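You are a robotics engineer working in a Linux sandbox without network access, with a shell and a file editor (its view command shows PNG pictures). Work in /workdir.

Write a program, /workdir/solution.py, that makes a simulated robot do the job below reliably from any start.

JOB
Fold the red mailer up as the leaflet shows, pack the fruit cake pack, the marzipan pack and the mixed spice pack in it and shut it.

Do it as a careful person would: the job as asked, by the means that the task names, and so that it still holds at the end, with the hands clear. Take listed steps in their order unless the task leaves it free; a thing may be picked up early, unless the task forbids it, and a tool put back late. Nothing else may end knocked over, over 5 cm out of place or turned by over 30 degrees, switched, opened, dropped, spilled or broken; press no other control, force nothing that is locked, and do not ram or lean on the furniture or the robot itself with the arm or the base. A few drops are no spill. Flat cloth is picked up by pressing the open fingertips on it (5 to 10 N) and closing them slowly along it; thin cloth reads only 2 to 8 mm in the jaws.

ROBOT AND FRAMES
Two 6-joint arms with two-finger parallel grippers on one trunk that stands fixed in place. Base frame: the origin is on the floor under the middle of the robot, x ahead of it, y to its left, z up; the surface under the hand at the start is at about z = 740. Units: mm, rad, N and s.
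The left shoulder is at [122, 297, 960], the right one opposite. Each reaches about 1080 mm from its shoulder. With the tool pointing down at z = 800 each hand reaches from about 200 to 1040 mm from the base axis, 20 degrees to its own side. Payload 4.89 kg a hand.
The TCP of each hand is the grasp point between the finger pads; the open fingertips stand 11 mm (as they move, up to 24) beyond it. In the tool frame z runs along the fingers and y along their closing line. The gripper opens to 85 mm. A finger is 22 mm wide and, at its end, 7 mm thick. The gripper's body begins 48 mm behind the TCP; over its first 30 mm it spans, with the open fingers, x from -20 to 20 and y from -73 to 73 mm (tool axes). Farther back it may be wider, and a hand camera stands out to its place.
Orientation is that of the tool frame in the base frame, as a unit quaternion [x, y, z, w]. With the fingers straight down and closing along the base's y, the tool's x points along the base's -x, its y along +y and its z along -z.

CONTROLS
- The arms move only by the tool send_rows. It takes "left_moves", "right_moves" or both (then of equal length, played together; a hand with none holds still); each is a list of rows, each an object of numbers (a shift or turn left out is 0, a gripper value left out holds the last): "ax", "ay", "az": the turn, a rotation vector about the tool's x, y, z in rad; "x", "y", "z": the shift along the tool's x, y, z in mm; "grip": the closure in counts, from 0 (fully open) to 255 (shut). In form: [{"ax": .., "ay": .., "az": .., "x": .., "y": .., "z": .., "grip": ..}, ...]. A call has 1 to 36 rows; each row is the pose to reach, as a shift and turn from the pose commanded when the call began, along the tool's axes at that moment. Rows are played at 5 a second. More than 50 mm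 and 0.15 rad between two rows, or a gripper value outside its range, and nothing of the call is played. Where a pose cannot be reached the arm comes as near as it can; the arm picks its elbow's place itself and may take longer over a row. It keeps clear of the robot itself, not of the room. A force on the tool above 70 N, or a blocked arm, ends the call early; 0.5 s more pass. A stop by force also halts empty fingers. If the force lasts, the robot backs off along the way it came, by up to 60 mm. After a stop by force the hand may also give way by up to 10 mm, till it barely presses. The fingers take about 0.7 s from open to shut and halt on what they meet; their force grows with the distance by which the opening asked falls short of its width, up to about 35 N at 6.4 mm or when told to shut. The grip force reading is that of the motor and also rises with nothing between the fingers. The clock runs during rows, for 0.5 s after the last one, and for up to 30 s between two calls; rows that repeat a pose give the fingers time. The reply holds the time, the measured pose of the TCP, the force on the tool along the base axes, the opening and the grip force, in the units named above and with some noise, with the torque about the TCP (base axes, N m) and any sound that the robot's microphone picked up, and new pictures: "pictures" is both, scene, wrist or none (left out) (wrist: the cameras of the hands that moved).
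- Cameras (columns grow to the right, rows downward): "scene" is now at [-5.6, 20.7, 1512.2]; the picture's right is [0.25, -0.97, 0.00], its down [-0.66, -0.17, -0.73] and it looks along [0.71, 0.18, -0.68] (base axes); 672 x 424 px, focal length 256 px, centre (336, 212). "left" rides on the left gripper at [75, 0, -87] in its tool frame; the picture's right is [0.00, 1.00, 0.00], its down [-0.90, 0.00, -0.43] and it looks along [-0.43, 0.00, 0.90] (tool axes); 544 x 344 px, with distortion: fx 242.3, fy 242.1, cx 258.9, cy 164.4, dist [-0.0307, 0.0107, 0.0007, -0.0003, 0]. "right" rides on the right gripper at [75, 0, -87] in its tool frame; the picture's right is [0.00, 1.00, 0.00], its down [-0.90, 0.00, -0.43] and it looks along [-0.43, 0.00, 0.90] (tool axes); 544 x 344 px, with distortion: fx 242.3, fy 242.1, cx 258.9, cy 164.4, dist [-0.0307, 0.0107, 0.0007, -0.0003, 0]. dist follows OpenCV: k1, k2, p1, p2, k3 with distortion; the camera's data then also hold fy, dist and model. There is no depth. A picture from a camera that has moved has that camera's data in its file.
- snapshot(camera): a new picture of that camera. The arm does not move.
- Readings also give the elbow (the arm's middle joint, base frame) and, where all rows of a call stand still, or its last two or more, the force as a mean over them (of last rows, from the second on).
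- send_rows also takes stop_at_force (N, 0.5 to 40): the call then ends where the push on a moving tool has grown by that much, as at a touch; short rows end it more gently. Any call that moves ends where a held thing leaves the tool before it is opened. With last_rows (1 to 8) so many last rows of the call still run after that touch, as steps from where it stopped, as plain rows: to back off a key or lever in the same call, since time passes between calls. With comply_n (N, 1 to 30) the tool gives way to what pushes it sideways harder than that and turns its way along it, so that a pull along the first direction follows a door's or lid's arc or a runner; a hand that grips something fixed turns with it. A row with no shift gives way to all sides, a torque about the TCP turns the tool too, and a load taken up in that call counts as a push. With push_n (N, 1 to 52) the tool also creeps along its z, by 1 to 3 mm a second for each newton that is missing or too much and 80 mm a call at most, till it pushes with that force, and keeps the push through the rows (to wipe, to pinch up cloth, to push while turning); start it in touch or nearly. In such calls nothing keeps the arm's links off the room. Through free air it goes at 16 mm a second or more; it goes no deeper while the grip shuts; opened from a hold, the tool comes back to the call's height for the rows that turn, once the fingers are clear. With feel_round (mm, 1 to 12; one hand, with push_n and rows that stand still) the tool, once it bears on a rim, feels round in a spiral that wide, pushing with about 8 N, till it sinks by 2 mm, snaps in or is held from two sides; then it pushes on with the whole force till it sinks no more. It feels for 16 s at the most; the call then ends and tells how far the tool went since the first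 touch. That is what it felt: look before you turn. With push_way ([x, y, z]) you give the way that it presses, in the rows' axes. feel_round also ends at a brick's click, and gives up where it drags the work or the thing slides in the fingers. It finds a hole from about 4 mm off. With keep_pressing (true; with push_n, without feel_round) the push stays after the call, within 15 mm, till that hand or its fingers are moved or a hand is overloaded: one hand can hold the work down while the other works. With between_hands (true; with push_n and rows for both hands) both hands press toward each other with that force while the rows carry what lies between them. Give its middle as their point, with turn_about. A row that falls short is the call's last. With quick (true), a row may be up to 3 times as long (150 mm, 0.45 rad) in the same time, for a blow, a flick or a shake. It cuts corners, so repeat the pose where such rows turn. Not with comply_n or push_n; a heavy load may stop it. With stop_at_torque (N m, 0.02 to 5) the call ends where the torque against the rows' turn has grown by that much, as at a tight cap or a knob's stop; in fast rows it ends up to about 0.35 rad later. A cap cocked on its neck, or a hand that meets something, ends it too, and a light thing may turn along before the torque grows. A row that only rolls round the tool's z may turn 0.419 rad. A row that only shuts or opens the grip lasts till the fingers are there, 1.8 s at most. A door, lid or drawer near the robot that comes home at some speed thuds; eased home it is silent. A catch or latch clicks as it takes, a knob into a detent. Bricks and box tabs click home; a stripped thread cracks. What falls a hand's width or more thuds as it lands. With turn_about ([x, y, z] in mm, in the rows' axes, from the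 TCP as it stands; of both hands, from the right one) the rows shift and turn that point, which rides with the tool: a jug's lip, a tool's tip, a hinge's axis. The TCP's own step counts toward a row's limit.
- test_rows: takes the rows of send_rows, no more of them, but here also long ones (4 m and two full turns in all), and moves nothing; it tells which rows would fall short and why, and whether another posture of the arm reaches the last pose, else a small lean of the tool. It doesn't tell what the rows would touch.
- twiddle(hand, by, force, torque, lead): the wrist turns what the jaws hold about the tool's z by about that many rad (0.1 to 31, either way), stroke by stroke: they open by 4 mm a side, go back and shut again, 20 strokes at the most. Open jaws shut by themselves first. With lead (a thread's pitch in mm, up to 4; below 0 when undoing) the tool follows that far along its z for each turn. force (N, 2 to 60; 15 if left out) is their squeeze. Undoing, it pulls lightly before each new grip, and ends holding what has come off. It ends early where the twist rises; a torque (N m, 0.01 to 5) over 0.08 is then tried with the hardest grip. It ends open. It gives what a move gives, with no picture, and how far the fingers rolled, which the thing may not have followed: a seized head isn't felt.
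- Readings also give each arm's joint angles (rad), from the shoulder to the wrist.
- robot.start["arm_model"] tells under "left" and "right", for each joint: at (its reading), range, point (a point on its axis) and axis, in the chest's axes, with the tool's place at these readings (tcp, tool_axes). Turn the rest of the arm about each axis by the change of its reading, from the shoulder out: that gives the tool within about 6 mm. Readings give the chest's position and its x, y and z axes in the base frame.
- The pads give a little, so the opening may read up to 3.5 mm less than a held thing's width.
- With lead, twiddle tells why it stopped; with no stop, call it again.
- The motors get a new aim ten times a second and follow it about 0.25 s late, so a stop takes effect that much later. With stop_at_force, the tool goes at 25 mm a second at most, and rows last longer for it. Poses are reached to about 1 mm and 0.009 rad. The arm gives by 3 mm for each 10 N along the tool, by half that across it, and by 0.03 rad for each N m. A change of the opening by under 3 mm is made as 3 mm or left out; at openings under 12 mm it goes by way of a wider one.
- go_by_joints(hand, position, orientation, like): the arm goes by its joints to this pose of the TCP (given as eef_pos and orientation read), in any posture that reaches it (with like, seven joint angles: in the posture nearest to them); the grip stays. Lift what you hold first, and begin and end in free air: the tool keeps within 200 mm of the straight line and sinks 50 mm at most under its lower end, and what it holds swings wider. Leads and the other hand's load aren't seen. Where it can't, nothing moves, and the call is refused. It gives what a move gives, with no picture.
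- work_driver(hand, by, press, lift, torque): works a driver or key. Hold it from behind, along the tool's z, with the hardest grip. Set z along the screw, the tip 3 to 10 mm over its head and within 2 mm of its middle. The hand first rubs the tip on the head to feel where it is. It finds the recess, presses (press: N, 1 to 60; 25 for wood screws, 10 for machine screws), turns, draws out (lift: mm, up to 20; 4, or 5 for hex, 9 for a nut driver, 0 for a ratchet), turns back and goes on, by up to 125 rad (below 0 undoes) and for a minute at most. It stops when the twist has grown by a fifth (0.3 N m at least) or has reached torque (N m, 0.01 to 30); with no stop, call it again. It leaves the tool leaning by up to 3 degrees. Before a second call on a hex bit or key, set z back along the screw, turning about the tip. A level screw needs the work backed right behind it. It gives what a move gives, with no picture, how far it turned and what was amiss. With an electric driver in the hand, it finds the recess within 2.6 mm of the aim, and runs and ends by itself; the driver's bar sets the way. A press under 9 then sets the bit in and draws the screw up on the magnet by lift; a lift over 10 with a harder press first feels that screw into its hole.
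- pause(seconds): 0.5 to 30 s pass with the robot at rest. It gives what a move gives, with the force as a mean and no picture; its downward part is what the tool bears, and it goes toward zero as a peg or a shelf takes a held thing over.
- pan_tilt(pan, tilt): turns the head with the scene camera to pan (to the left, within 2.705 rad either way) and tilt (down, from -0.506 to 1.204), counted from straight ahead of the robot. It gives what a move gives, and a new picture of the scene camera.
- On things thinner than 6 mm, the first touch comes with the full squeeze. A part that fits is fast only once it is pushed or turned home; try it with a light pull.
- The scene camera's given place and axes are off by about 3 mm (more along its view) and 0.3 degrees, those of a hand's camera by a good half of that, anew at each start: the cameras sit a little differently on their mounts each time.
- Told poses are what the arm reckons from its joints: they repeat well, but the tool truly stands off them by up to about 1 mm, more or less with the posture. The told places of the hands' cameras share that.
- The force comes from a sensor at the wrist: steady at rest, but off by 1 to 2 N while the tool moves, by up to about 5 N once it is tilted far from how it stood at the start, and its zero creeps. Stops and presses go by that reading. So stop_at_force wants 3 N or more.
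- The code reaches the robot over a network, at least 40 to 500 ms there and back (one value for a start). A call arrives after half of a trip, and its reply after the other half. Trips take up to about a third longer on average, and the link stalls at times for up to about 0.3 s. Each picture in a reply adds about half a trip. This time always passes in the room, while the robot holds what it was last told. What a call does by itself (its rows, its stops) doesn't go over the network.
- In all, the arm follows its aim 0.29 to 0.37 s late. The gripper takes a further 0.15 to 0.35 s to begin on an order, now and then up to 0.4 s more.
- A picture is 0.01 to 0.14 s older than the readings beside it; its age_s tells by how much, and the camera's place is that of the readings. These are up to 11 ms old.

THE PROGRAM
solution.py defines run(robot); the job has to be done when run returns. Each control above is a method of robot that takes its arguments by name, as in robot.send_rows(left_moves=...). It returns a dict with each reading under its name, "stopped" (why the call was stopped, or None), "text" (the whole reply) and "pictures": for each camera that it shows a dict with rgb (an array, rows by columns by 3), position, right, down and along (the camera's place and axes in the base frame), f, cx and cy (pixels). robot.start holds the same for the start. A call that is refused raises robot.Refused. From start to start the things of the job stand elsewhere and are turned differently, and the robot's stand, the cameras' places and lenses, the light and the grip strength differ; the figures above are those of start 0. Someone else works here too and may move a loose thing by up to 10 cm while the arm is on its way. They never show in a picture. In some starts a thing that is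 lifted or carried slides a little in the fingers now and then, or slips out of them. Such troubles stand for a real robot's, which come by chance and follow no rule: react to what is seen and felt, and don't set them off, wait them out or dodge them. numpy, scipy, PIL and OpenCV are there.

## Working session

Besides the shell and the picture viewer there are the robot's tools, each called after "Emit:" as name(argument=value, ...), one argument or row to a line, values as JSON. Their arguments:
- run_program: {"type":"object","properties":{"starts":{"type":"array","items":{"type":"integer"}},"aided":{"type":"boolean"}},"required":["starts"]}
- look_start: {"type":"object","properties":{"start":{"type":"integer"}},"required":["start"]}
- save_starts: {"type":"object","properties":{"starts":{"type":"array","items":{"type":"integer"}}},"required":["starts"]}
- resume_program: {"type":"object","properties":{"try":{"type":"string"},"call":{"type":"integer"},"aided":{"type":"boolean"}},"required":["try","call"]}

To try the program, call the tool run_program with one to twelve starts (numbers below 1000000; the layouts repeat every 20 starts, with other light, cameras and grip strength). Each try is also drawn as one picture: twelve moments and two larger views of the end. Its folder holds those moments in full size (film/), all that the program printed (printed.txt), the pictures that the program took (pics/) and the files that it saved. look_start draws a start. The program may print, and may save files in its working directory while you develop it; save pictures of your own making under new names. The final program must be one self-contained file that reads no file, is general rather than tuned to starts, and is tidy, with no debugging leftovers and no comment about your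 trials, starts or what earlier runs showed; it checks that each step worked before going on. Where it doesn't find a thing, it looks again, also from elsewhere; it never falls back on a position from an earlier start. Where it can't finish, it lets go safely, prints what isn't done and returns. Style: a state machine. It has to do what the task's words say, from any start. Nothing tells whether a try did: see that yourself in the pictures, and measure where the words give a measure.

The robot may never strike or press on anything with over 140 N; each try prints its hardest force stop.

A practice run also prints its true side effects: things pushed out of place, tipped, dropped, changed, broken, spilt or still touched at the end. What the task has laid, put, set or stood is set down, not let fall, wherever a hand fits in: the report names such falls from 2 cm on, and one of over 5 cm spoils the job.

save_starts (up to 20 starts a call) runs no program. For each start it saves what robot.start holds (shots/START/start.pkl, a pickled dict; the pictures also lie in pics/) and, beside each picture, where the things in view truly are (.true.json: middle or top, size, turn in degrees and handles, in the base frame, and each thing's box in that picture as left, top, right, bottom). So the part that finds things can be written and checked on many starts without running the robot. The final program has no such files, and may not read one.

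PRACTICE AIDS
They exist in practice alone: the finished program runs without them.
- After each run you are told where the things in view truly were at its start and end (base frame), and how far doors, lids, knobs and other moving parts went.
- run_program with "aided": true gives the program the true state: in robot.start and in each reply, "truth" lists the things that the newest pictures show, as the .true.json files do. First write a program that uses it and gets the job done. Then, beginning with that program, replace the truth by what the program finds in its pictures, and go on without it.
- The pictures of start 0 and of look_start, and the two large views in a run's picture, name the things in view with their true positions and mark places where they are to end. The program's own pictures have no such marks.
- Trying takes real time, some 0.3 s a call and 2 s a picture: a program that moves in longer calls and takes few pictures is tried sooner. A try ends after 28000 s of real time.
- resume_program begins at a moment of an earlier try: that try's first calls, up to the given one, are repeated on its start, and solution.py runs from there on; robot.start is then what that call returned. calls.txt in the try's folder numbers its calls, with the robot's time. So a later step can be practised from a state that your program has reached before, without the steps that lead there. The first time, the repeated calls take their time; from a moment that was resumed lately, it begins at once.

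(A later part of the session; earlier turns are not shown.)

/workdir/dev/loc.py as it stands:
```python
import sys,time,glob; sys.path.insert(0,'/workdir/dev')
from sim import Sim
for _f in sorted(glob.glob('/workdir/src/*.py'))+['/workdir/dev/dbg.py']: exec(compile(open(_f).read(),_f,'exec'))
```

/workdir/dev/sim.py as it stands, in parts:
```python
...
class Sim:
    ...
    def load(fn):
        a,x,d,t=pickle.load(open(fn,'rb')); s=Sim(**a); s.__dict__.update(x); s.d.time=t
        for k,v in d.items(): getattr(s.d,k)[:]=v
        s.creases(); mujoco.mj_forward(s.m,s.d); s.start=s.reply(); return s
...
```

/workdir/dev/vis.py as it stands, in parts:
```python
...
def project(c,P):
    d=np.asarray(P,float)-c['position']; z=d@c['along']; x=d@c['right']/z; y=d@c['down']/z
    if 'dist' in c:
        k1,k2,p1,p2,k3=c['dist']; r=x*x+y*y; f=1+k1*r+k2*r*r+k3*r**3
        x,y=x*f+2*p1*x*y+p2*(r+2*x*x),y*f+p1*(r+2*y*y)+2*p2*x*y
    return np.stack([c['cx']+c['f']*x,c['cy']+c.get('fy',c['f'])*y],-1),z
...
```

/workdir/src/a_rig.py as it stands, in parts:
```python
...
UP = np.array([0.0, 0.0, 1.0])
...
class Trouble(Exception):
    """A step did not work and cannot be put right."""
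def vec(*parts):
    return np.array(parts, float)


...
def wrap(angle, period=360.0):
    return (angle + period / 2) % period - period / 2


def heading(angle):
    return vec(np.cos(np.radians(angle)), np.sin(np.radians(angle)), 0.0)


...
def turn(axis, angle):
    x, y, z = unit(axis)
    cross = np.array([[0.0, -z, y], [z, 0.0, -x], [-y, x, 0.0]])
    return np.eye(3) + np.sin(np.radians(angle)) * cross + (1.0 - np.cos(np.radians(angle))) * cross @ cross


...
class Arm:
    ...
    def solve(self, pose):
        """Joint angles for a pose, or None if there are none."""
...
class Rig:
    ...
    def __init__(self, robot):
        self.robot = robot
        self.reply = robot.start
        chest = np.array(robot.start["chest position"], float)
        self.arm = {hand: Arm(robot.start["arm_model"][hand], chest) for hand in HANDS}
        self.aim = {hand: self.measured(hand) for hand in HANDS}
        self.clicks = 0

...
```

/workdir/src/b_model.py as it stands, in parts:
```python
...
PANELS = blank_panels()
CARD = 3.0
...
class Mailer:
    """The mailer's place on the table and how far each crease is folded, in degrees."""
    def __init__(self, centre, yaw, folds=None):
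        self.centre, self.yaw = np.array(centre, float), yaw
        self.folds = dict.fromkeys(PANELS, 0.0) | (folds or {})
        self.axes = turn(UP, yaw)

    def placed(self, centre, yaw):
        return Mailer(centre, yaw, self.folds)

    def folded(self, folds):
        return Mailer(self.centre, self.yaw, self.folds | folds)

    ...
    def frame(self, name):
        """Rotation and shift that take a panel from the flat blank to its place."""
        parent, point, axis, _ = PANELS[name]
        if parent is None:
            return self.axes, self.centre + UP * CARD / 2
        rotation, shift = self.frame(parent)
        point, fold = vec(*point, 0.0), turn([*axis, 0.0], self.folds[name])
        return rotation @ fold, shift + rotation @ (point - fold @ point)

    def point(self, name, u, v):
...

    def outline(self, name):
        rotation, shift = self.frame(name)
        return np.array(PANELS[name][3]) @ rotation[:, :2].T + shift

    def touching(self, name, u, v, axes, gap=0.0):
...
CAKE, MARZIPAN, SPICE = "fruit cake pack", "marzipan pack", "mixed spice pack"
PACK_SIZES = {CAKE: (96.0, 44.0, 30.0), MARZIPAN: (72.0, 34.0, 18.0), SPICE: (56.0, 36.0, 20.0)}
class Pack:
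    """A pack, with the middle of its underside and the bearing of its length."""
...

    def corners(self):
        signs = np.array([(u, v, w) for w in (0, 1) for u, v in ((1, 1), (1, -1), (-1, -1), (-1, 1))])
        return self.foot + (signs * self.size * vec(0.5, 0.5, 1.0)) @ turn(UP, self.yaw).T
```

View /workdir/v1.png

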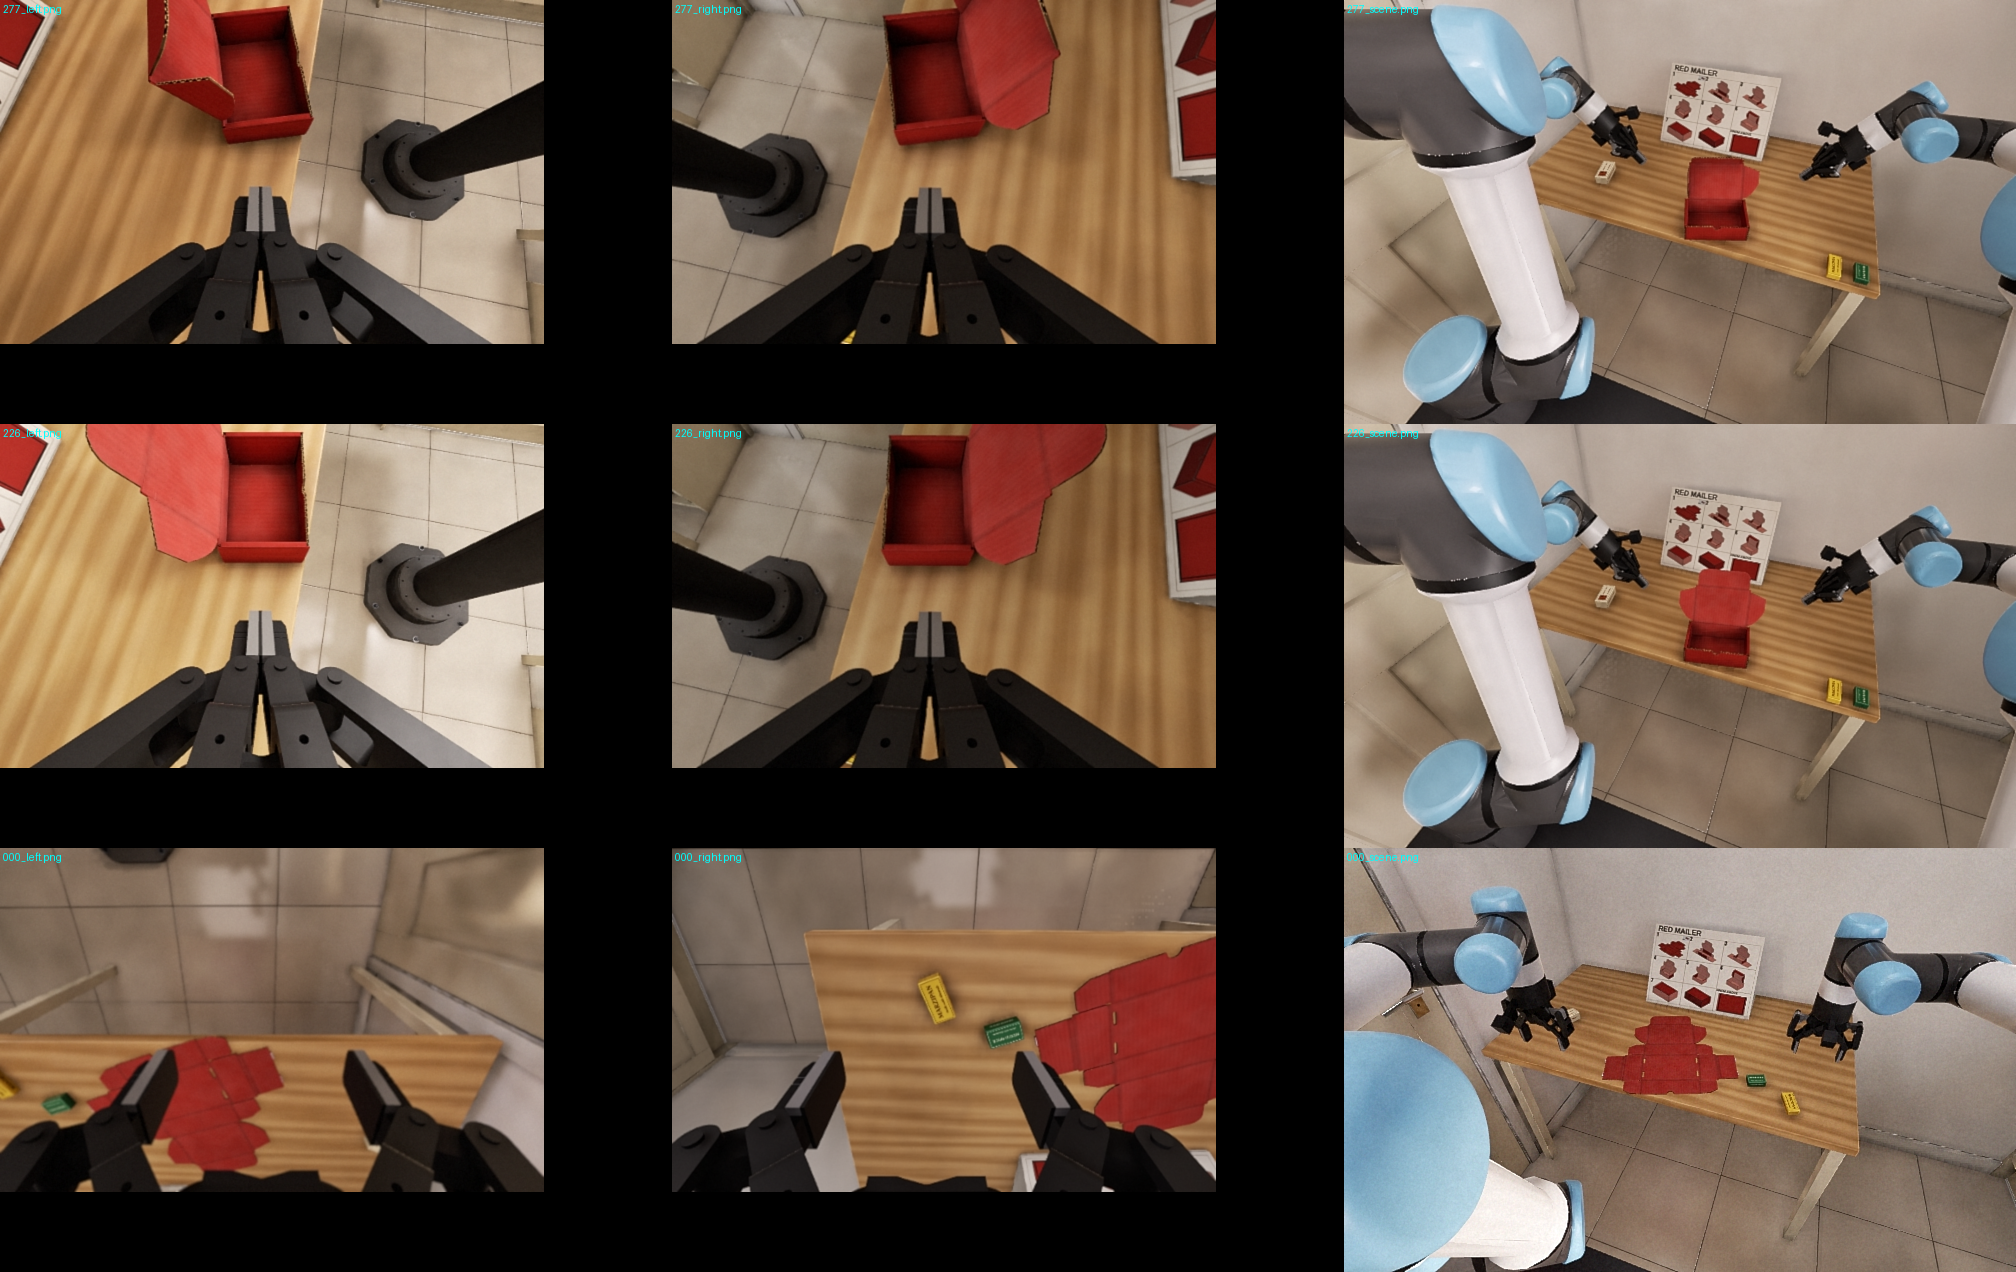

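```bash
cd /workdir; cat > dev/c1.py <<'E'
import sys,json,numpy as np,cv2; sys.path.insert(0,'dev'); from vis import *
rows={k:[] for k in('wood','woodsd','red','cake','marz','spice')}
for s in range(20):
    T={}
    for c in('scene','left','right'):
        for t in json.load(open(f'shots/{s}/pics/000_{c}.true.json'))['things']: T[t['name']]=t
    for c in('scene','left','right'):
        v=load(f'shots/{s}/pics/000_{c}.png'); im=cv2.GaussianBlur(v['rgb'].astype('f4'),(0,0),.7)+4
        a=np.log(im[...,1]/im[...,0]); b=np.log(im[...,2]/im[...,1]); L=im.max(2)
        w=(a>-.6)&(a<-.15)&(b>-1.0)&(b<-.33)&(L>70)
        if w.sum()<3000: print('little wood',s,c,w.sum()); continue
        aw,bw=np.median(a[w]),np.median(b[w]); rows['wood'].append((aw,bw)); rows['woodsd'].append((a[w].std(),b[w].std()))
        for k,n in(('red','red mailer'),('cake','fruit cake pack'),('marz','marzipan pack'),('spice','mixed spice pack')):
            if n not in T: continue
            t=T[n]; y=np.radians(t['yaw']); g=np.linspace(-.4,.4,9); U,V=np.meshgrid(g*t['size'][0],g*t['size'][1])
            P=np.stack([U*np.cos(y)-V*np.sin(y),U*np.sin(y)+V*np.cos(y),0*U+t['size'][2]/2],-1).reshape(-1,3)+t['centre']
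            p,z=project(v,P); p=p.round().astype(int)
            if z.min()<50 or p.min()<0 or p[:,0].max()>=a.shape[1] or p[:,1].max()>=a.shape[0]: continue
            if np.percentile(L[p[:,1],p[:,0]],20)<(45 if k=='spice' else 70): continue
            rows[k].append((np.median(a[p[:,1],p[:,0]])-aw,np.median(b[p[:,1],p[:,0]])-bw))
for k,r in rows.items(): print(k,len(r),np.percentile(r,[0,10,50,90,100],axis=0).T.round(2).tolist())
E
python3 dev/c1.py
```

```text
wood 60 [[-0.39, -0.34, -0.29, -0.22, -0.2], [-0.54, -0.5, -0.43, -0.37, -0.36]]
woodsd 60 [[0.02, 0.03, 0.04, 0.04, 0.05], [0.04, 0.04, 0.06, 0.06, 0.08]]
red 54 [[-0.94, -0.91, -0.88, -0.84, -0.82], [0.26, 0.29, 0.31, 0.33, 0.37]]
cake 32 [[0.14, 0.15, 0.17, 0.2, 0.21], [0.25, 0.28, 0.29, 0.31, 0.32]]
marz 47 [[0.04, 0.05, 0.07, 0.11, 0.23], [-0.81, -0.7, -0.6, -0.45, 0.07]]
spice 51 [[0.43, 0.63, 0.71, 0.81, 0.92], [-0.05, -0.01, 0.03, 0.06, 0.25]]
```

```bash
cd /workdir; cat > src/c_see.py <<'E'


CELL = 5.0
PLAN_ORIGIN = vec(100.0, -700.0)
PLAN = PLAN_ORIGIN + CELL * np.stack(np.meshgrid(np.arange(290), np.arange(390), indexing="ij"), axis=-1)


def ramp(values, low, high):
    return np.clip((values - low) / (high - low), 0.0, 1.0).astype(np.float32)


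def sample(image, pixels):
    return cv2.remap(image, pixels.astype(np.float32), None, cv2.INTER_LINEAR)


def disc(radius):
    return cv2.getStructuringElement(cv2.MORPH_ELLIPSE, (2 * radius + 1, 2 * radius + 1))


def paint(canvas, polygons):
    for polygon in polygons:
        cv2.fillConvexPoly(canvas, np.round(polygon * 16).astype(np.int32), 1, cv2.LINE_8, 4)
    return canvas


def footprint(polygons):
    """The cells of the plan that lie under these polygons."""
    return paint(np.zeros(PLAN.shape[:2], np.uint8), [((p[:, :2] - PLAN_ORIGIN) / CELL)[:, ::-1] for p in polygons])


def room(cells):
    """For each cell of the plan, how far it is to the nearest one that is not among these."""
    return cv2.distanceTransform(cells.astype(np.uint8), cv2.DIST_L2, 5) * CELL


def lookup(plan, points):
    index = np.round((np.asarray(points)[..., :2] - PLAN_ORIGIN) / CELL).astype(int)
    index = np.clip(index, 0, np.array(plan.shape) - 1)
    return plan[index[..., 0], index[..., 1]]


def blobs(cells, least, most=np.inf):
    """The connected patches of the plan with an area in that range, largest first."""
    count, labels, stats, _ = cv2.connectedComponentsWithStats(cells.astype(np.uint8), connectivity=4)
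    areas = stats[:, cv2.CC_STAT_AREA] * CELL ** 2
    return [labels == i for i in sorted(range(1, count), key=lambda i: -areas[i]) if least <= areas[i] <= most]


class View:
    """A picture with its camera, sorted by colour. Colours are judged against the wood of the table."""

    def __init__(self, picture):
        self.position = np.array(picture["position"], float)
        self.axes = np.array([picture[name] for name in ("right", "down", "along")], float)
        self.focal = vec(picture["f"], picture.get("fy") or picture["f"])
        self.middle = vec(picture["cx"], picture["cy"])
        self.radial = list(picture.get("dist", (0.0, 0.0)))[:2]
        image = cv2.GaussianBlur(np.asarray(picture["rgb"], np.float32), (0, 0), 0.6) + 4
        self.shape, light = image.shape[:2], image.max(axis=2)
        green, blue = np.log(image[..., 1] / image[..., 0]), np.log(image[..., 2] / image[..., 1])
        wood = (abs(green + 0.37) < 0.23) & (abs(blue + 0.66) < 0.33) & (light > 70)
        green -= np.median(green[wood]) if wood.sum() > 500 else -0.29
        blue -= np.median(blue[wood]) if wood.sum() > 500 else -0.43
        red = ramp(green, -0.22, -0.58)
        spice = ramp(green, 0.2, 0.52) * ramp(blue, 0.34, 0.24)
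        robot = ((light < 0.33 * np.percentile(light, 70)) & (red < 0.5) & (spice < 0.5)) | (green + blue > 1.05)
        robot = cv2.dilate(cv2.morphologyEx(robot.astype(np.uint8), cv2.MORPH_OPEN, disc(2)), disc(2))
        pale = ramp(green + blue, 0.1, 0.32) * (1 - spice) * (1 - robot)
        self.layers = {
            "robot": robot.astype(np.float32), "red": red, "pale": pale, "seen": np.ones_like(red),
            "wood": ((abs(green) < 0.2) & (abs(blue + 0.03) < 0.2) & (robot == 0)).astype(np.float32),
            CAKE: np.maximum(pale, red * cv2.morphologyEx(pale, cv2.MORPH_CLOSE, disc(self.shape[1] // 40))),
            MARZIPAN: ramp(blue, -0.14, -0.42) * ramp(green, -0.25, -0.1), SPICE: spice}
        for name in (MARZIPAN, SPICE):
            self.layers[name] = cv2.morphologyEx(self.layers[name], cv2.MORPH_CLOSE, disc(3))

    def project(self, points):
        local = (points - self.position) @ self.axes.T
        flat = local[..., :2] / np.maximum(local[..., 2:], 20.0)
        square = np.minimum((flat ** 2).sum(axis=-1, keepdims=True), 2.0)
        return self.middle + self.focal * flat * (1 + self.radial[0] * square + self.radial[1] * square ** 2)

    def plan(self, layer, height):
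        """A layer of the picture, laid out on the plan as if all of it were at that height."""
        points = np.dstack([PLAN, np.full(PLAN.shape[:2], height)])
        return sample(self.layers[layer], self.project(points)) > 0.5

    def faces(self, sheets):
        """The corners in the picture of those sides of the sheets that are turned to the camera."""
        lifts = np.array([normal * np.sign(normal @ (self.position - corners[0])) for corners, normal in sheets])
        sizes = [len(corners) for corners, _ in sheets]
        return self.project(np.vstack([corners for corners, _ in sheets]) + np.repeat(lifts, sizes, axis=0))


class Outline:
    """Fits a thing made of flat sheets to the outline that its colour makes in some views.

    `sheets` gives, for a vector of values, each sheet's corners and its half thickness as a vector.
    """

    def __init__(self, views, layer, sheets, values, spread):
        self.views, self.layer, self.sheets = views, layer, sheets
        self.expected, self.values, self.spread = np.array(values, float), np.array(values, float), np.array(spread, float)
        self.gains = [view.layers[layer] - (1 - view.layers[layer]) * (1 - view.layers["robot"]) for view in views]
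        parts = [corners for corners, _ in sheets(self.values)]
        self.breaks = np.cumsum([len(corners) for corners in parts])[:-1]
        marks = []
        for index, (corners, start) in enumerate(zip(parts, [0, *self.breaks])):
            for i, k in zip(range(len(corners)), np.roll(range(len(corners)), -1)):
                count = max(1, int(np.linalg.norm(corners[k] - corners[i]) / 6))
                marks += [(index, start + i, start + k, (n + 0.5) / count) for n in range(count)]
        *ends, self.share = np.array(marks).T
        self.owner, self.first, self.second = np.array(ends, int)
        self.support = 0.0

    def _cover(self, view, pixels):
        return paint(np.zeros(view.shape, np.uint8), np.split(np.clip(pixels, -2000, 2000), self.breaks))

    def overlap(self, values):
        """The area, in mm squared, that shows the thing's colour where the thing would be, less that which does not."""
        sheets = self.sheets(values)
        total = 0.0
        for view, gain in zip(self.views, self.gains):
            cover = self._cover(view, view.faces(sheets))
            scale = min(2.5, np.linalg.norm(sheets[0][0][0] - view.position) / view.focal[0])
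            total += cv2.mean(gain, cover)[0] * cv2.countNonZero(cover) * scale ** 2
        return total - 40 * np.sum(((values - self.expected) / self.spread) ** 2)

    def choose(self, index, options):
        trials = np.tile(self.values, (len(options), 1))
        trials[:, index] = options
        self.values = max(trials, key=self.overlap)

    def climb(self, steps):
        """Changes one value at a time, by these steps, for as long as the overlap grows."""
        best = self.overlap(self.values)
        for _ in range(12):
            before = best
            for step in np.vstack([np.diag(steps), -np.diag(steps)]):
                score = self.overlap(self.values + step) if step.any() else best
                if score > best:
                    best, self.values = score, self.values + step
            if best == before:
                break

    def _marks(self, pixels):
        return pixels[self.first] + (pixels[self.second] - pixels[self.first]) * self.share[:, None]

    def _edges(self, view, pixels, reach):
        """For the marks on the outline: which have an edge of the colour near them, its direction and its distance."""
        marks, along = self._marks(pixels), pixels[self.second] - pixels[self.first]
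        normals = along[:, ::-1] * (1, -1) / (np.linalg.norm(along, axis=1, keepdims=True) + 1e-9)
        middles = np.array([part.mean(axis=0) for part in np.split(pixels, self.breaks)])
        normals *= np.sign(((marks - middles[self.owner]) * normals).sum(axis=1, keepdims=True))
        beyond = marks[:, None] + normals[:, None] * vec(2.0, 4.0)[:, None]
        outer = ((sample(self._cover(view, pixels).astype(np.float32), beyond).max(axis=1) < 0.5)
                 & np.all((marks > 4) & (marks < np.array(view.shape[::-1]) - 5), axis=1))
        offsets = np.arange(-reach - 2, reach + 2.1, 0.5)
        line = marks[:, None] + normals[:, None] * offsets[:, None]
        colour, robot = (sample(view.layers[name], line) for name in (self.layer, "robot"))
        within, inside, outside, clear = colour[:, :-7], colour[:, 3:-4], colour[:, 4:-3], colour[:, 7:]
        edge = (within > 0.5) & (inside >= 0.5) & (outside < 0.5) & (clear < 0.5) & (robot[:, 7:] < 0.3)
        places = np.where(edge, offsets[3:-4] + 0.5 * (inside - 0.5) / np.maximum(inside - outside, 1e-6), np.inf)
        distance = places[np.arange(len(marks)), np.abs(places).argmin(axis=1)]
        found = outer & np.isfinite(distance)
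        return found, normals[found], distance[found], np.sum(outer & (robot.max(axis=1) < 0.3) | found)

    def refine(self, reaches=(10, 8, 6, 4, 3, 3)):
        """Draws the outline onto the edges. Each picture may shift a little, as its camera's place is not exact."""
        count = len(self.values)
        shifts = np.zeros((len(self.views), 2))
        for reach in reaches:
            versions = [self.sheets(self.values + step) for step in np.vstack([np.zeros(count), 0.2 * np.eye(count)])]
            doubt = np.r_[self.spread, np.full(shifts.size, 0.4)]
            matrix = np.diag(doubt ** -2.0)
            pull = np.r_[self.expected - self.values, -shifts.ravel()] / doubt ** 2
            close = wanted = 0
            for index, view in enumerate(self.views):
                pixels = [view.faces(sheets) + shifts[index] for sheets in versions]
                found, normals, distance, visible = self._edges(view, pixels[0], reach)
                slopes = np.zeros((len(distance), len(doubt)))
                for k, moved in enumerate(pixels[1:]):
                    slopes[:, k] = (self._marks(moved - pixels[0])[found] * normals).sum(axis=1) / 0.2
                slopes[:, count + 2 * index:count + 2 * index + 2] = normals
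                weights = 1 / (1 + (3 * distance / reach) ** 2)
                matrix += slopes.T @ (slopes * weights[:, None])
                pull += slopes.T @ (weights * distance)
                close, wanted = close + np.sum(np.abs(distance) < 2), wanted + visible
            change = np.linalg.solve(matrix, pull)
            self.values, shifts = self.values + change[:count], shifts + change[count:].reshape(-1, 2)
            self.support = close / max(wanted, 0.1 * len(self.share))


def fit_mailer(views, guess, creases=(), doubtful=(), anywhere=False):
    """The mailer as the views show it, and the share of its outline that they bear out.

    The `creases` are measured near the guess, the `doubtful` ones over their whole range.
    """
    names = [*doubtful, *(name for name in creases if name not in doubtful)]

    def mailer(values):
        return guess.placed((*values[:2], guess.centre[2]), values[2]).folded(dict(zip(names, values[3:])))

    spread = [60, 60, 40] + [30 if name in doubtful else 10 for name in names]
    outline = Outline(views, "red", lambda values: mailer(values).sheets(),
                      [*guess.centre[:2], guess.yaw, *(guess.folds[name] for name in names)], spread)
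    for size in (32, 12) if anywhere else (12,):
        outline.climb([size, size, size / 2.5] + [0] * len(names))
    for index, name in list(enumerate(doubtful, 3)) * 2:
        outline.choose(index, np.arange(-50, 115, 10) if name == "lid" else np.arange(-10, 115, 10))
    outline.climb([5, 5, 2] + [6] * len(names))
    outline.refine()
    return mailer(outline.values), outline.support


def find_blank(views, height):
    """The flat mailer, wherever it lies, and the share of its outline that the views bear out."""
    patches = [patch for view in views for patch in blobs(view.plan("red", height), 30000)]
    if not patches:
        return None, 0.0
    patch = max(patches, key=np.sum)
    middle = vec(*PLAN[patch].mean(axis=0), height)
    trials = [Mailer(middle - 55 * heading(yaw + 90), yaw) for yaw in range(-180, 180, 6)]
    best = max(trials, key=lambda box: np.sum(footprint([corners for corners, _ in box.sheets()]) & patch))
    return fit_mailer(views, best, anywhere=True)


def find_pack(views, name, height, area):
    """The pack of that name, if the views show it standing on that part of the plan at that height."""
    length, width, tall = PACK_SIZES[name]
    best, best_support = None, 0.5
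    for view in views:
        cells = view.plan(name, height + tall / 2) & area
        for patch in blobs(cells, 0.4 * length * width, 3.2 * length * width)[:3]:
            outline = Outline(views, name, lambda values: Pack(name, (*values[:2], height), values[2]).sheets(),
                              [*PLAN[patch].mean(axis=0), 0.0], [30, 30, 1000])
            outline.choose(2, np.arange(-90, 90, 15))
            outline.climb([4, 4, 6])
            outline.refine((6, 4, 3, 3))
            if outline.support > best_support:
                best, best_support = Pack(name, (*outline.values[:2], height), outline.values[2]), outline.support
    return best


class Table:
    """The table top on the plan: how far each cell is from its edge, and from what stands on it besides the job."""

    def __init__(self, views, height):
        self.height = height
        bare = np.any([view.plan("wood", height) for view in views], axis=0)
        bare = cv2.morphologyEx(bare.astype(np.uint8), cv2.MORPH_OPEN, disc(3))
        patches = blobs(bare, 30000)
        if not patches:
            raise Trouble("the table is not in sight")
        hull = cv2.convexHull(PLAN[np.any(patches, axis=0)].astype(np.float32))[:, 0]
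        self.top = footprint([hull]) > 0
        self.inside = room(self.top)
        pale = np.any([view.plan("pale", height) for view in views], axis=0) & (bare == 0) & (self.inside > 30)
        standing = blobs(cv2.morphologyEx(pale.astype(np.uint8), cv2.MORPH_CLOSE, disc(2)), 16000)
        shapes = [cv2.convexHull(PLAN[patch].astype(np.float32))[:, 0] for patch in standing]
        self.clear = room(footprint(shapes) == 0)
E
python3 - <<'E'
s=open('/workdir/src/b_model.py').read()
s=s.replace('''    def outline(self, name):
        rotation, shift = self.frame(name)
        return np.array(PANELS[name][3]) @ rotation[:, :2].T + shift
''','''    def sheets(self):
        """Each panel's corners and its half thickness as a vector."""
        frames = [self.frame(name) for name in PANELS]
        return [(np.array(panel[3]) @ rotation[:, :2].T + shift, rotation[:, 2] * CARD / 2)
                for panel, (rotation, shift) in zip(PANELS.values(), frames)]
''')
s=s.replace('''        self.axes = turn(UP, yaw)

''','''        self.axes = turn(UP, yaw)
        self.frames = {"base": (self.axes, self.centre + UP * CARD / 2)}

''')
s=s.replace('''        parent, point, axis, _ = PANELS[name]
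        if parent is None:
            return self.axes, self.centre + UP * CARD / 2
        rotation, shift = self.frame(parent)
        point, fold = vec(*point, 0.0), turn([*axis, 0.0], self.folds[name])
        return rotation @ fold, shift + rotation @ (point - fold @ point)
''','''        if name not in self.frames:
            parent, point, axis, _ = PANELS[name]
            rotation, shift = self.frame(parent)
            point, fold = vec(*point, 0.0), turn([*axis, 0.0], self.folds[name])
            self.frames[name] = rotation @ fold, shift + rotation @ (point - fold @ point)
        return self.frames[name]
''')
s=s.replace('''    def corners(self):
        signs = np.array([(u, v, w) for w in (0, 1) for u, v in ((1, 1), (1, -1), (-1, -1), (-1, 1))])
        return self.foot + (signs * self.size * vec(0.5, 0.5, 1.0)) @ turn(UP, self.yaw).T
''','''    def sheets(self):
        """The corners of its top and its sides."""
        signs = np.array([(u, v, w) for w in (0, 1) for u, v in ((1, 1), (1, -1), (-1, -1), (-1, 1))])
        corners = self.foot + (signs * self.size * vec(0.5, 0.5, 1.0)) @ turn(UP, self.yaw).T
        sides = [[i, (i + 1) % 4, (i + 1) % 4 + 4, i + 4] for i in range(4)]
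        return [(corners[face], np.zeros(3)) for face in [[4, 5, 6, 7], *sides]]
''')
open('/workdir/src/b_model.py','w').write(s)
E
cat > dev/v1.py <<'E'
exec(open('dev/loc.py').read()); import json,pickle
np.set_printoptions(precision=1,suppress=True); ims=[]
for s in range(20):
    T={}
    for c in('scene','left','right'):
        for t in json.load(open(f'shots/{s}/pics/000_{c}.true.json'))['things']: T[t['name']]=t
    st=pickle.load(open(f'shots/{s}/start.pkl','rb')); t0=time.time()
    V=[View(p) for p in st['pictures'].values()]; tb=Table(V,740.); b,q=find_blank(V,740.); t1=time.time()
    m=T['red mailer']; out=f"{s} {b.centre[:2]-m['centre'][:2]} {wrap(b.yaw-m['yaw']):.1f} q{q:.2f}"
    im=np.dstack([tb.top*120,(tb.clear==0)*255,footprint([c for c,_ in b.sheets()])*255]).astype('u1')
    for n in PACK_SIZES:
        p=find_pack(V,n,740.,(tb.inside>0)&(tb.clear>0))
        out+=f" | {p.foot[:2]-T[n]['centre'][:2]} {wrap(p.yaw-T[n]['yaw'],180):.0f}" if p and n in T else ' | none'
        if p: im[footprint([c for c,_ in p.sheets()])>0]=255
    print(out,f'{t1-t0:.1f} {time.time()-t1:.1f}s'); ims.append(cv2.resize(im[::-1,::-1],None,fx=.8,fy=.8))
cv2.imwrite('v1.png',np.vstack([np.hstack(ims[i:i+5]) for i in range(0,20,5)]))
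E
python3 dev/v1.py
```

```text
0 [-0.6  1.6] 0.1 q0.97 | [-1.5  1.7] 0 | [0.8 0.9] 1 | [-2.5  2.1] -0 0.3 0.6s
1 [-0.6 -1.9] -0.3 q0.97 | [ 3.1 -1.2] 0 | [ 0.2 -2.1] -1 | [-0.3 -2.1] -1 0.3 0.5s
2 [-1.9  2.8] 0.1 q0.97 | [0.4 5.8] 0 | [-1.5  1.7] 2 | [-1.1  1.7] 0 0.2 0.5s
3 [ 0.5 -1.9] -0.2 q0.98 | [32.4 13. ] -83 | [0.5 0. ] -2 | [-0.6 -1.6] 5 0.3 0.5s
4 [-0.9 -0.8] -0.3 q0.99 | [ 2.  -2.1] 1 | [-1.   0.1] -1 | [-1.9  1.4] -6 0.3 0.4s
5 [ 1.1 -2.9] -0.2 q0.97 | [-3.2 -3. ] 0 | [-3.4 -1.6] 1 | [-5.2 -1.6] 2 0.3 0.5s
6 [ 1.3 -0.7] -0.3 q0.97 | [ 1.1 -4.3] -0 | [ 2.3 -0.2] -1 | [ 7.4 -0.8] -1 0.3 0.5s
7 [-2.3 -2.6] 0.2 q0.97 | [-1.9 -1.8] 1 | [ 0.3 -3.3] -0 | [-0.8 -1.3] 1 0.3 0.5s
8 [-1.5 -2.7] -0.3 q0.96 | [-2.3  0.2] -1 | [-1.7 -1.1] 2 | [-2.4 -1.1] 2 0.3 0.5s
9 [-1.6 -1.3] -0.4 q0.99 | [-1.9  0.3] -1 | [-0.2 -0.8] 1 | [-1.4 -2.8] -0 0.3 0.6s
10 [ 0.5 -0.5] -0.2 q0.97 | [3.2 1.2] 1 | [ 1.5 -0.6] 1 | [-0.5 -0.7] 3 0.3 0.5s
11 [-2.  -2.4] -0.1 q0.98 | [3.9 0.1] -0 | [-1.2 -0.4] 3 | [-0.8  4.1] -3 0.3 0.4s
12 [-3.   0.4] 0.2 q0.97 | [-5.9 -1.7] 1 | [-4.5  2.7] 1 | [-5.1  3.3] -1 0.3 0.5s
13 [-1.4 -1.8] -0.0 q0.98 | [8.1 2.8] -2 | [ 0.3 -1.2] -0 | [-0.6 -2.1] 1 0.3 0.5s
14 [-1.1 -3.6] -0.4 q0.98 | [ 4.2 -1.1] -2 | [-0.8 -2.3] -1 | [-1.2 -2.4] 2 0.3 0.4s
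15 [-0.1 -3.2] 0.5 q0.98 | [ 2.3 -2.4] 2 | [ 1.5 -1. ] -0 | [-2.2 -0.7] 2 0.2 0.5s
16 [-1.2 -1.3] 0.1 q0.98 | [-3.2  0.3] -0 | [-1.2 -0.8] -0 | [-2.5 -0.7] -5 0.3 0.5s
17 [ 0.8 -2.2] 0.1 q0.97 | [ 7.4 -2.1] -11 | [ 1.4 -3.9] 3 | [ 1.  -1.8] -0 0.2 0.5s
18 [-1.8 -1.2] 0.3 q0.98 | [-2.4 12.3] 2 | [-1.  -0.9] 1 | [-2.6 -0.6] 2 0.2 0.4s
19 [-1.3 -0.2] -0.1 q0.98 | none | [1.  0.2] 1 | [-0.4 -3.1] 4 0.3 0.6s
```

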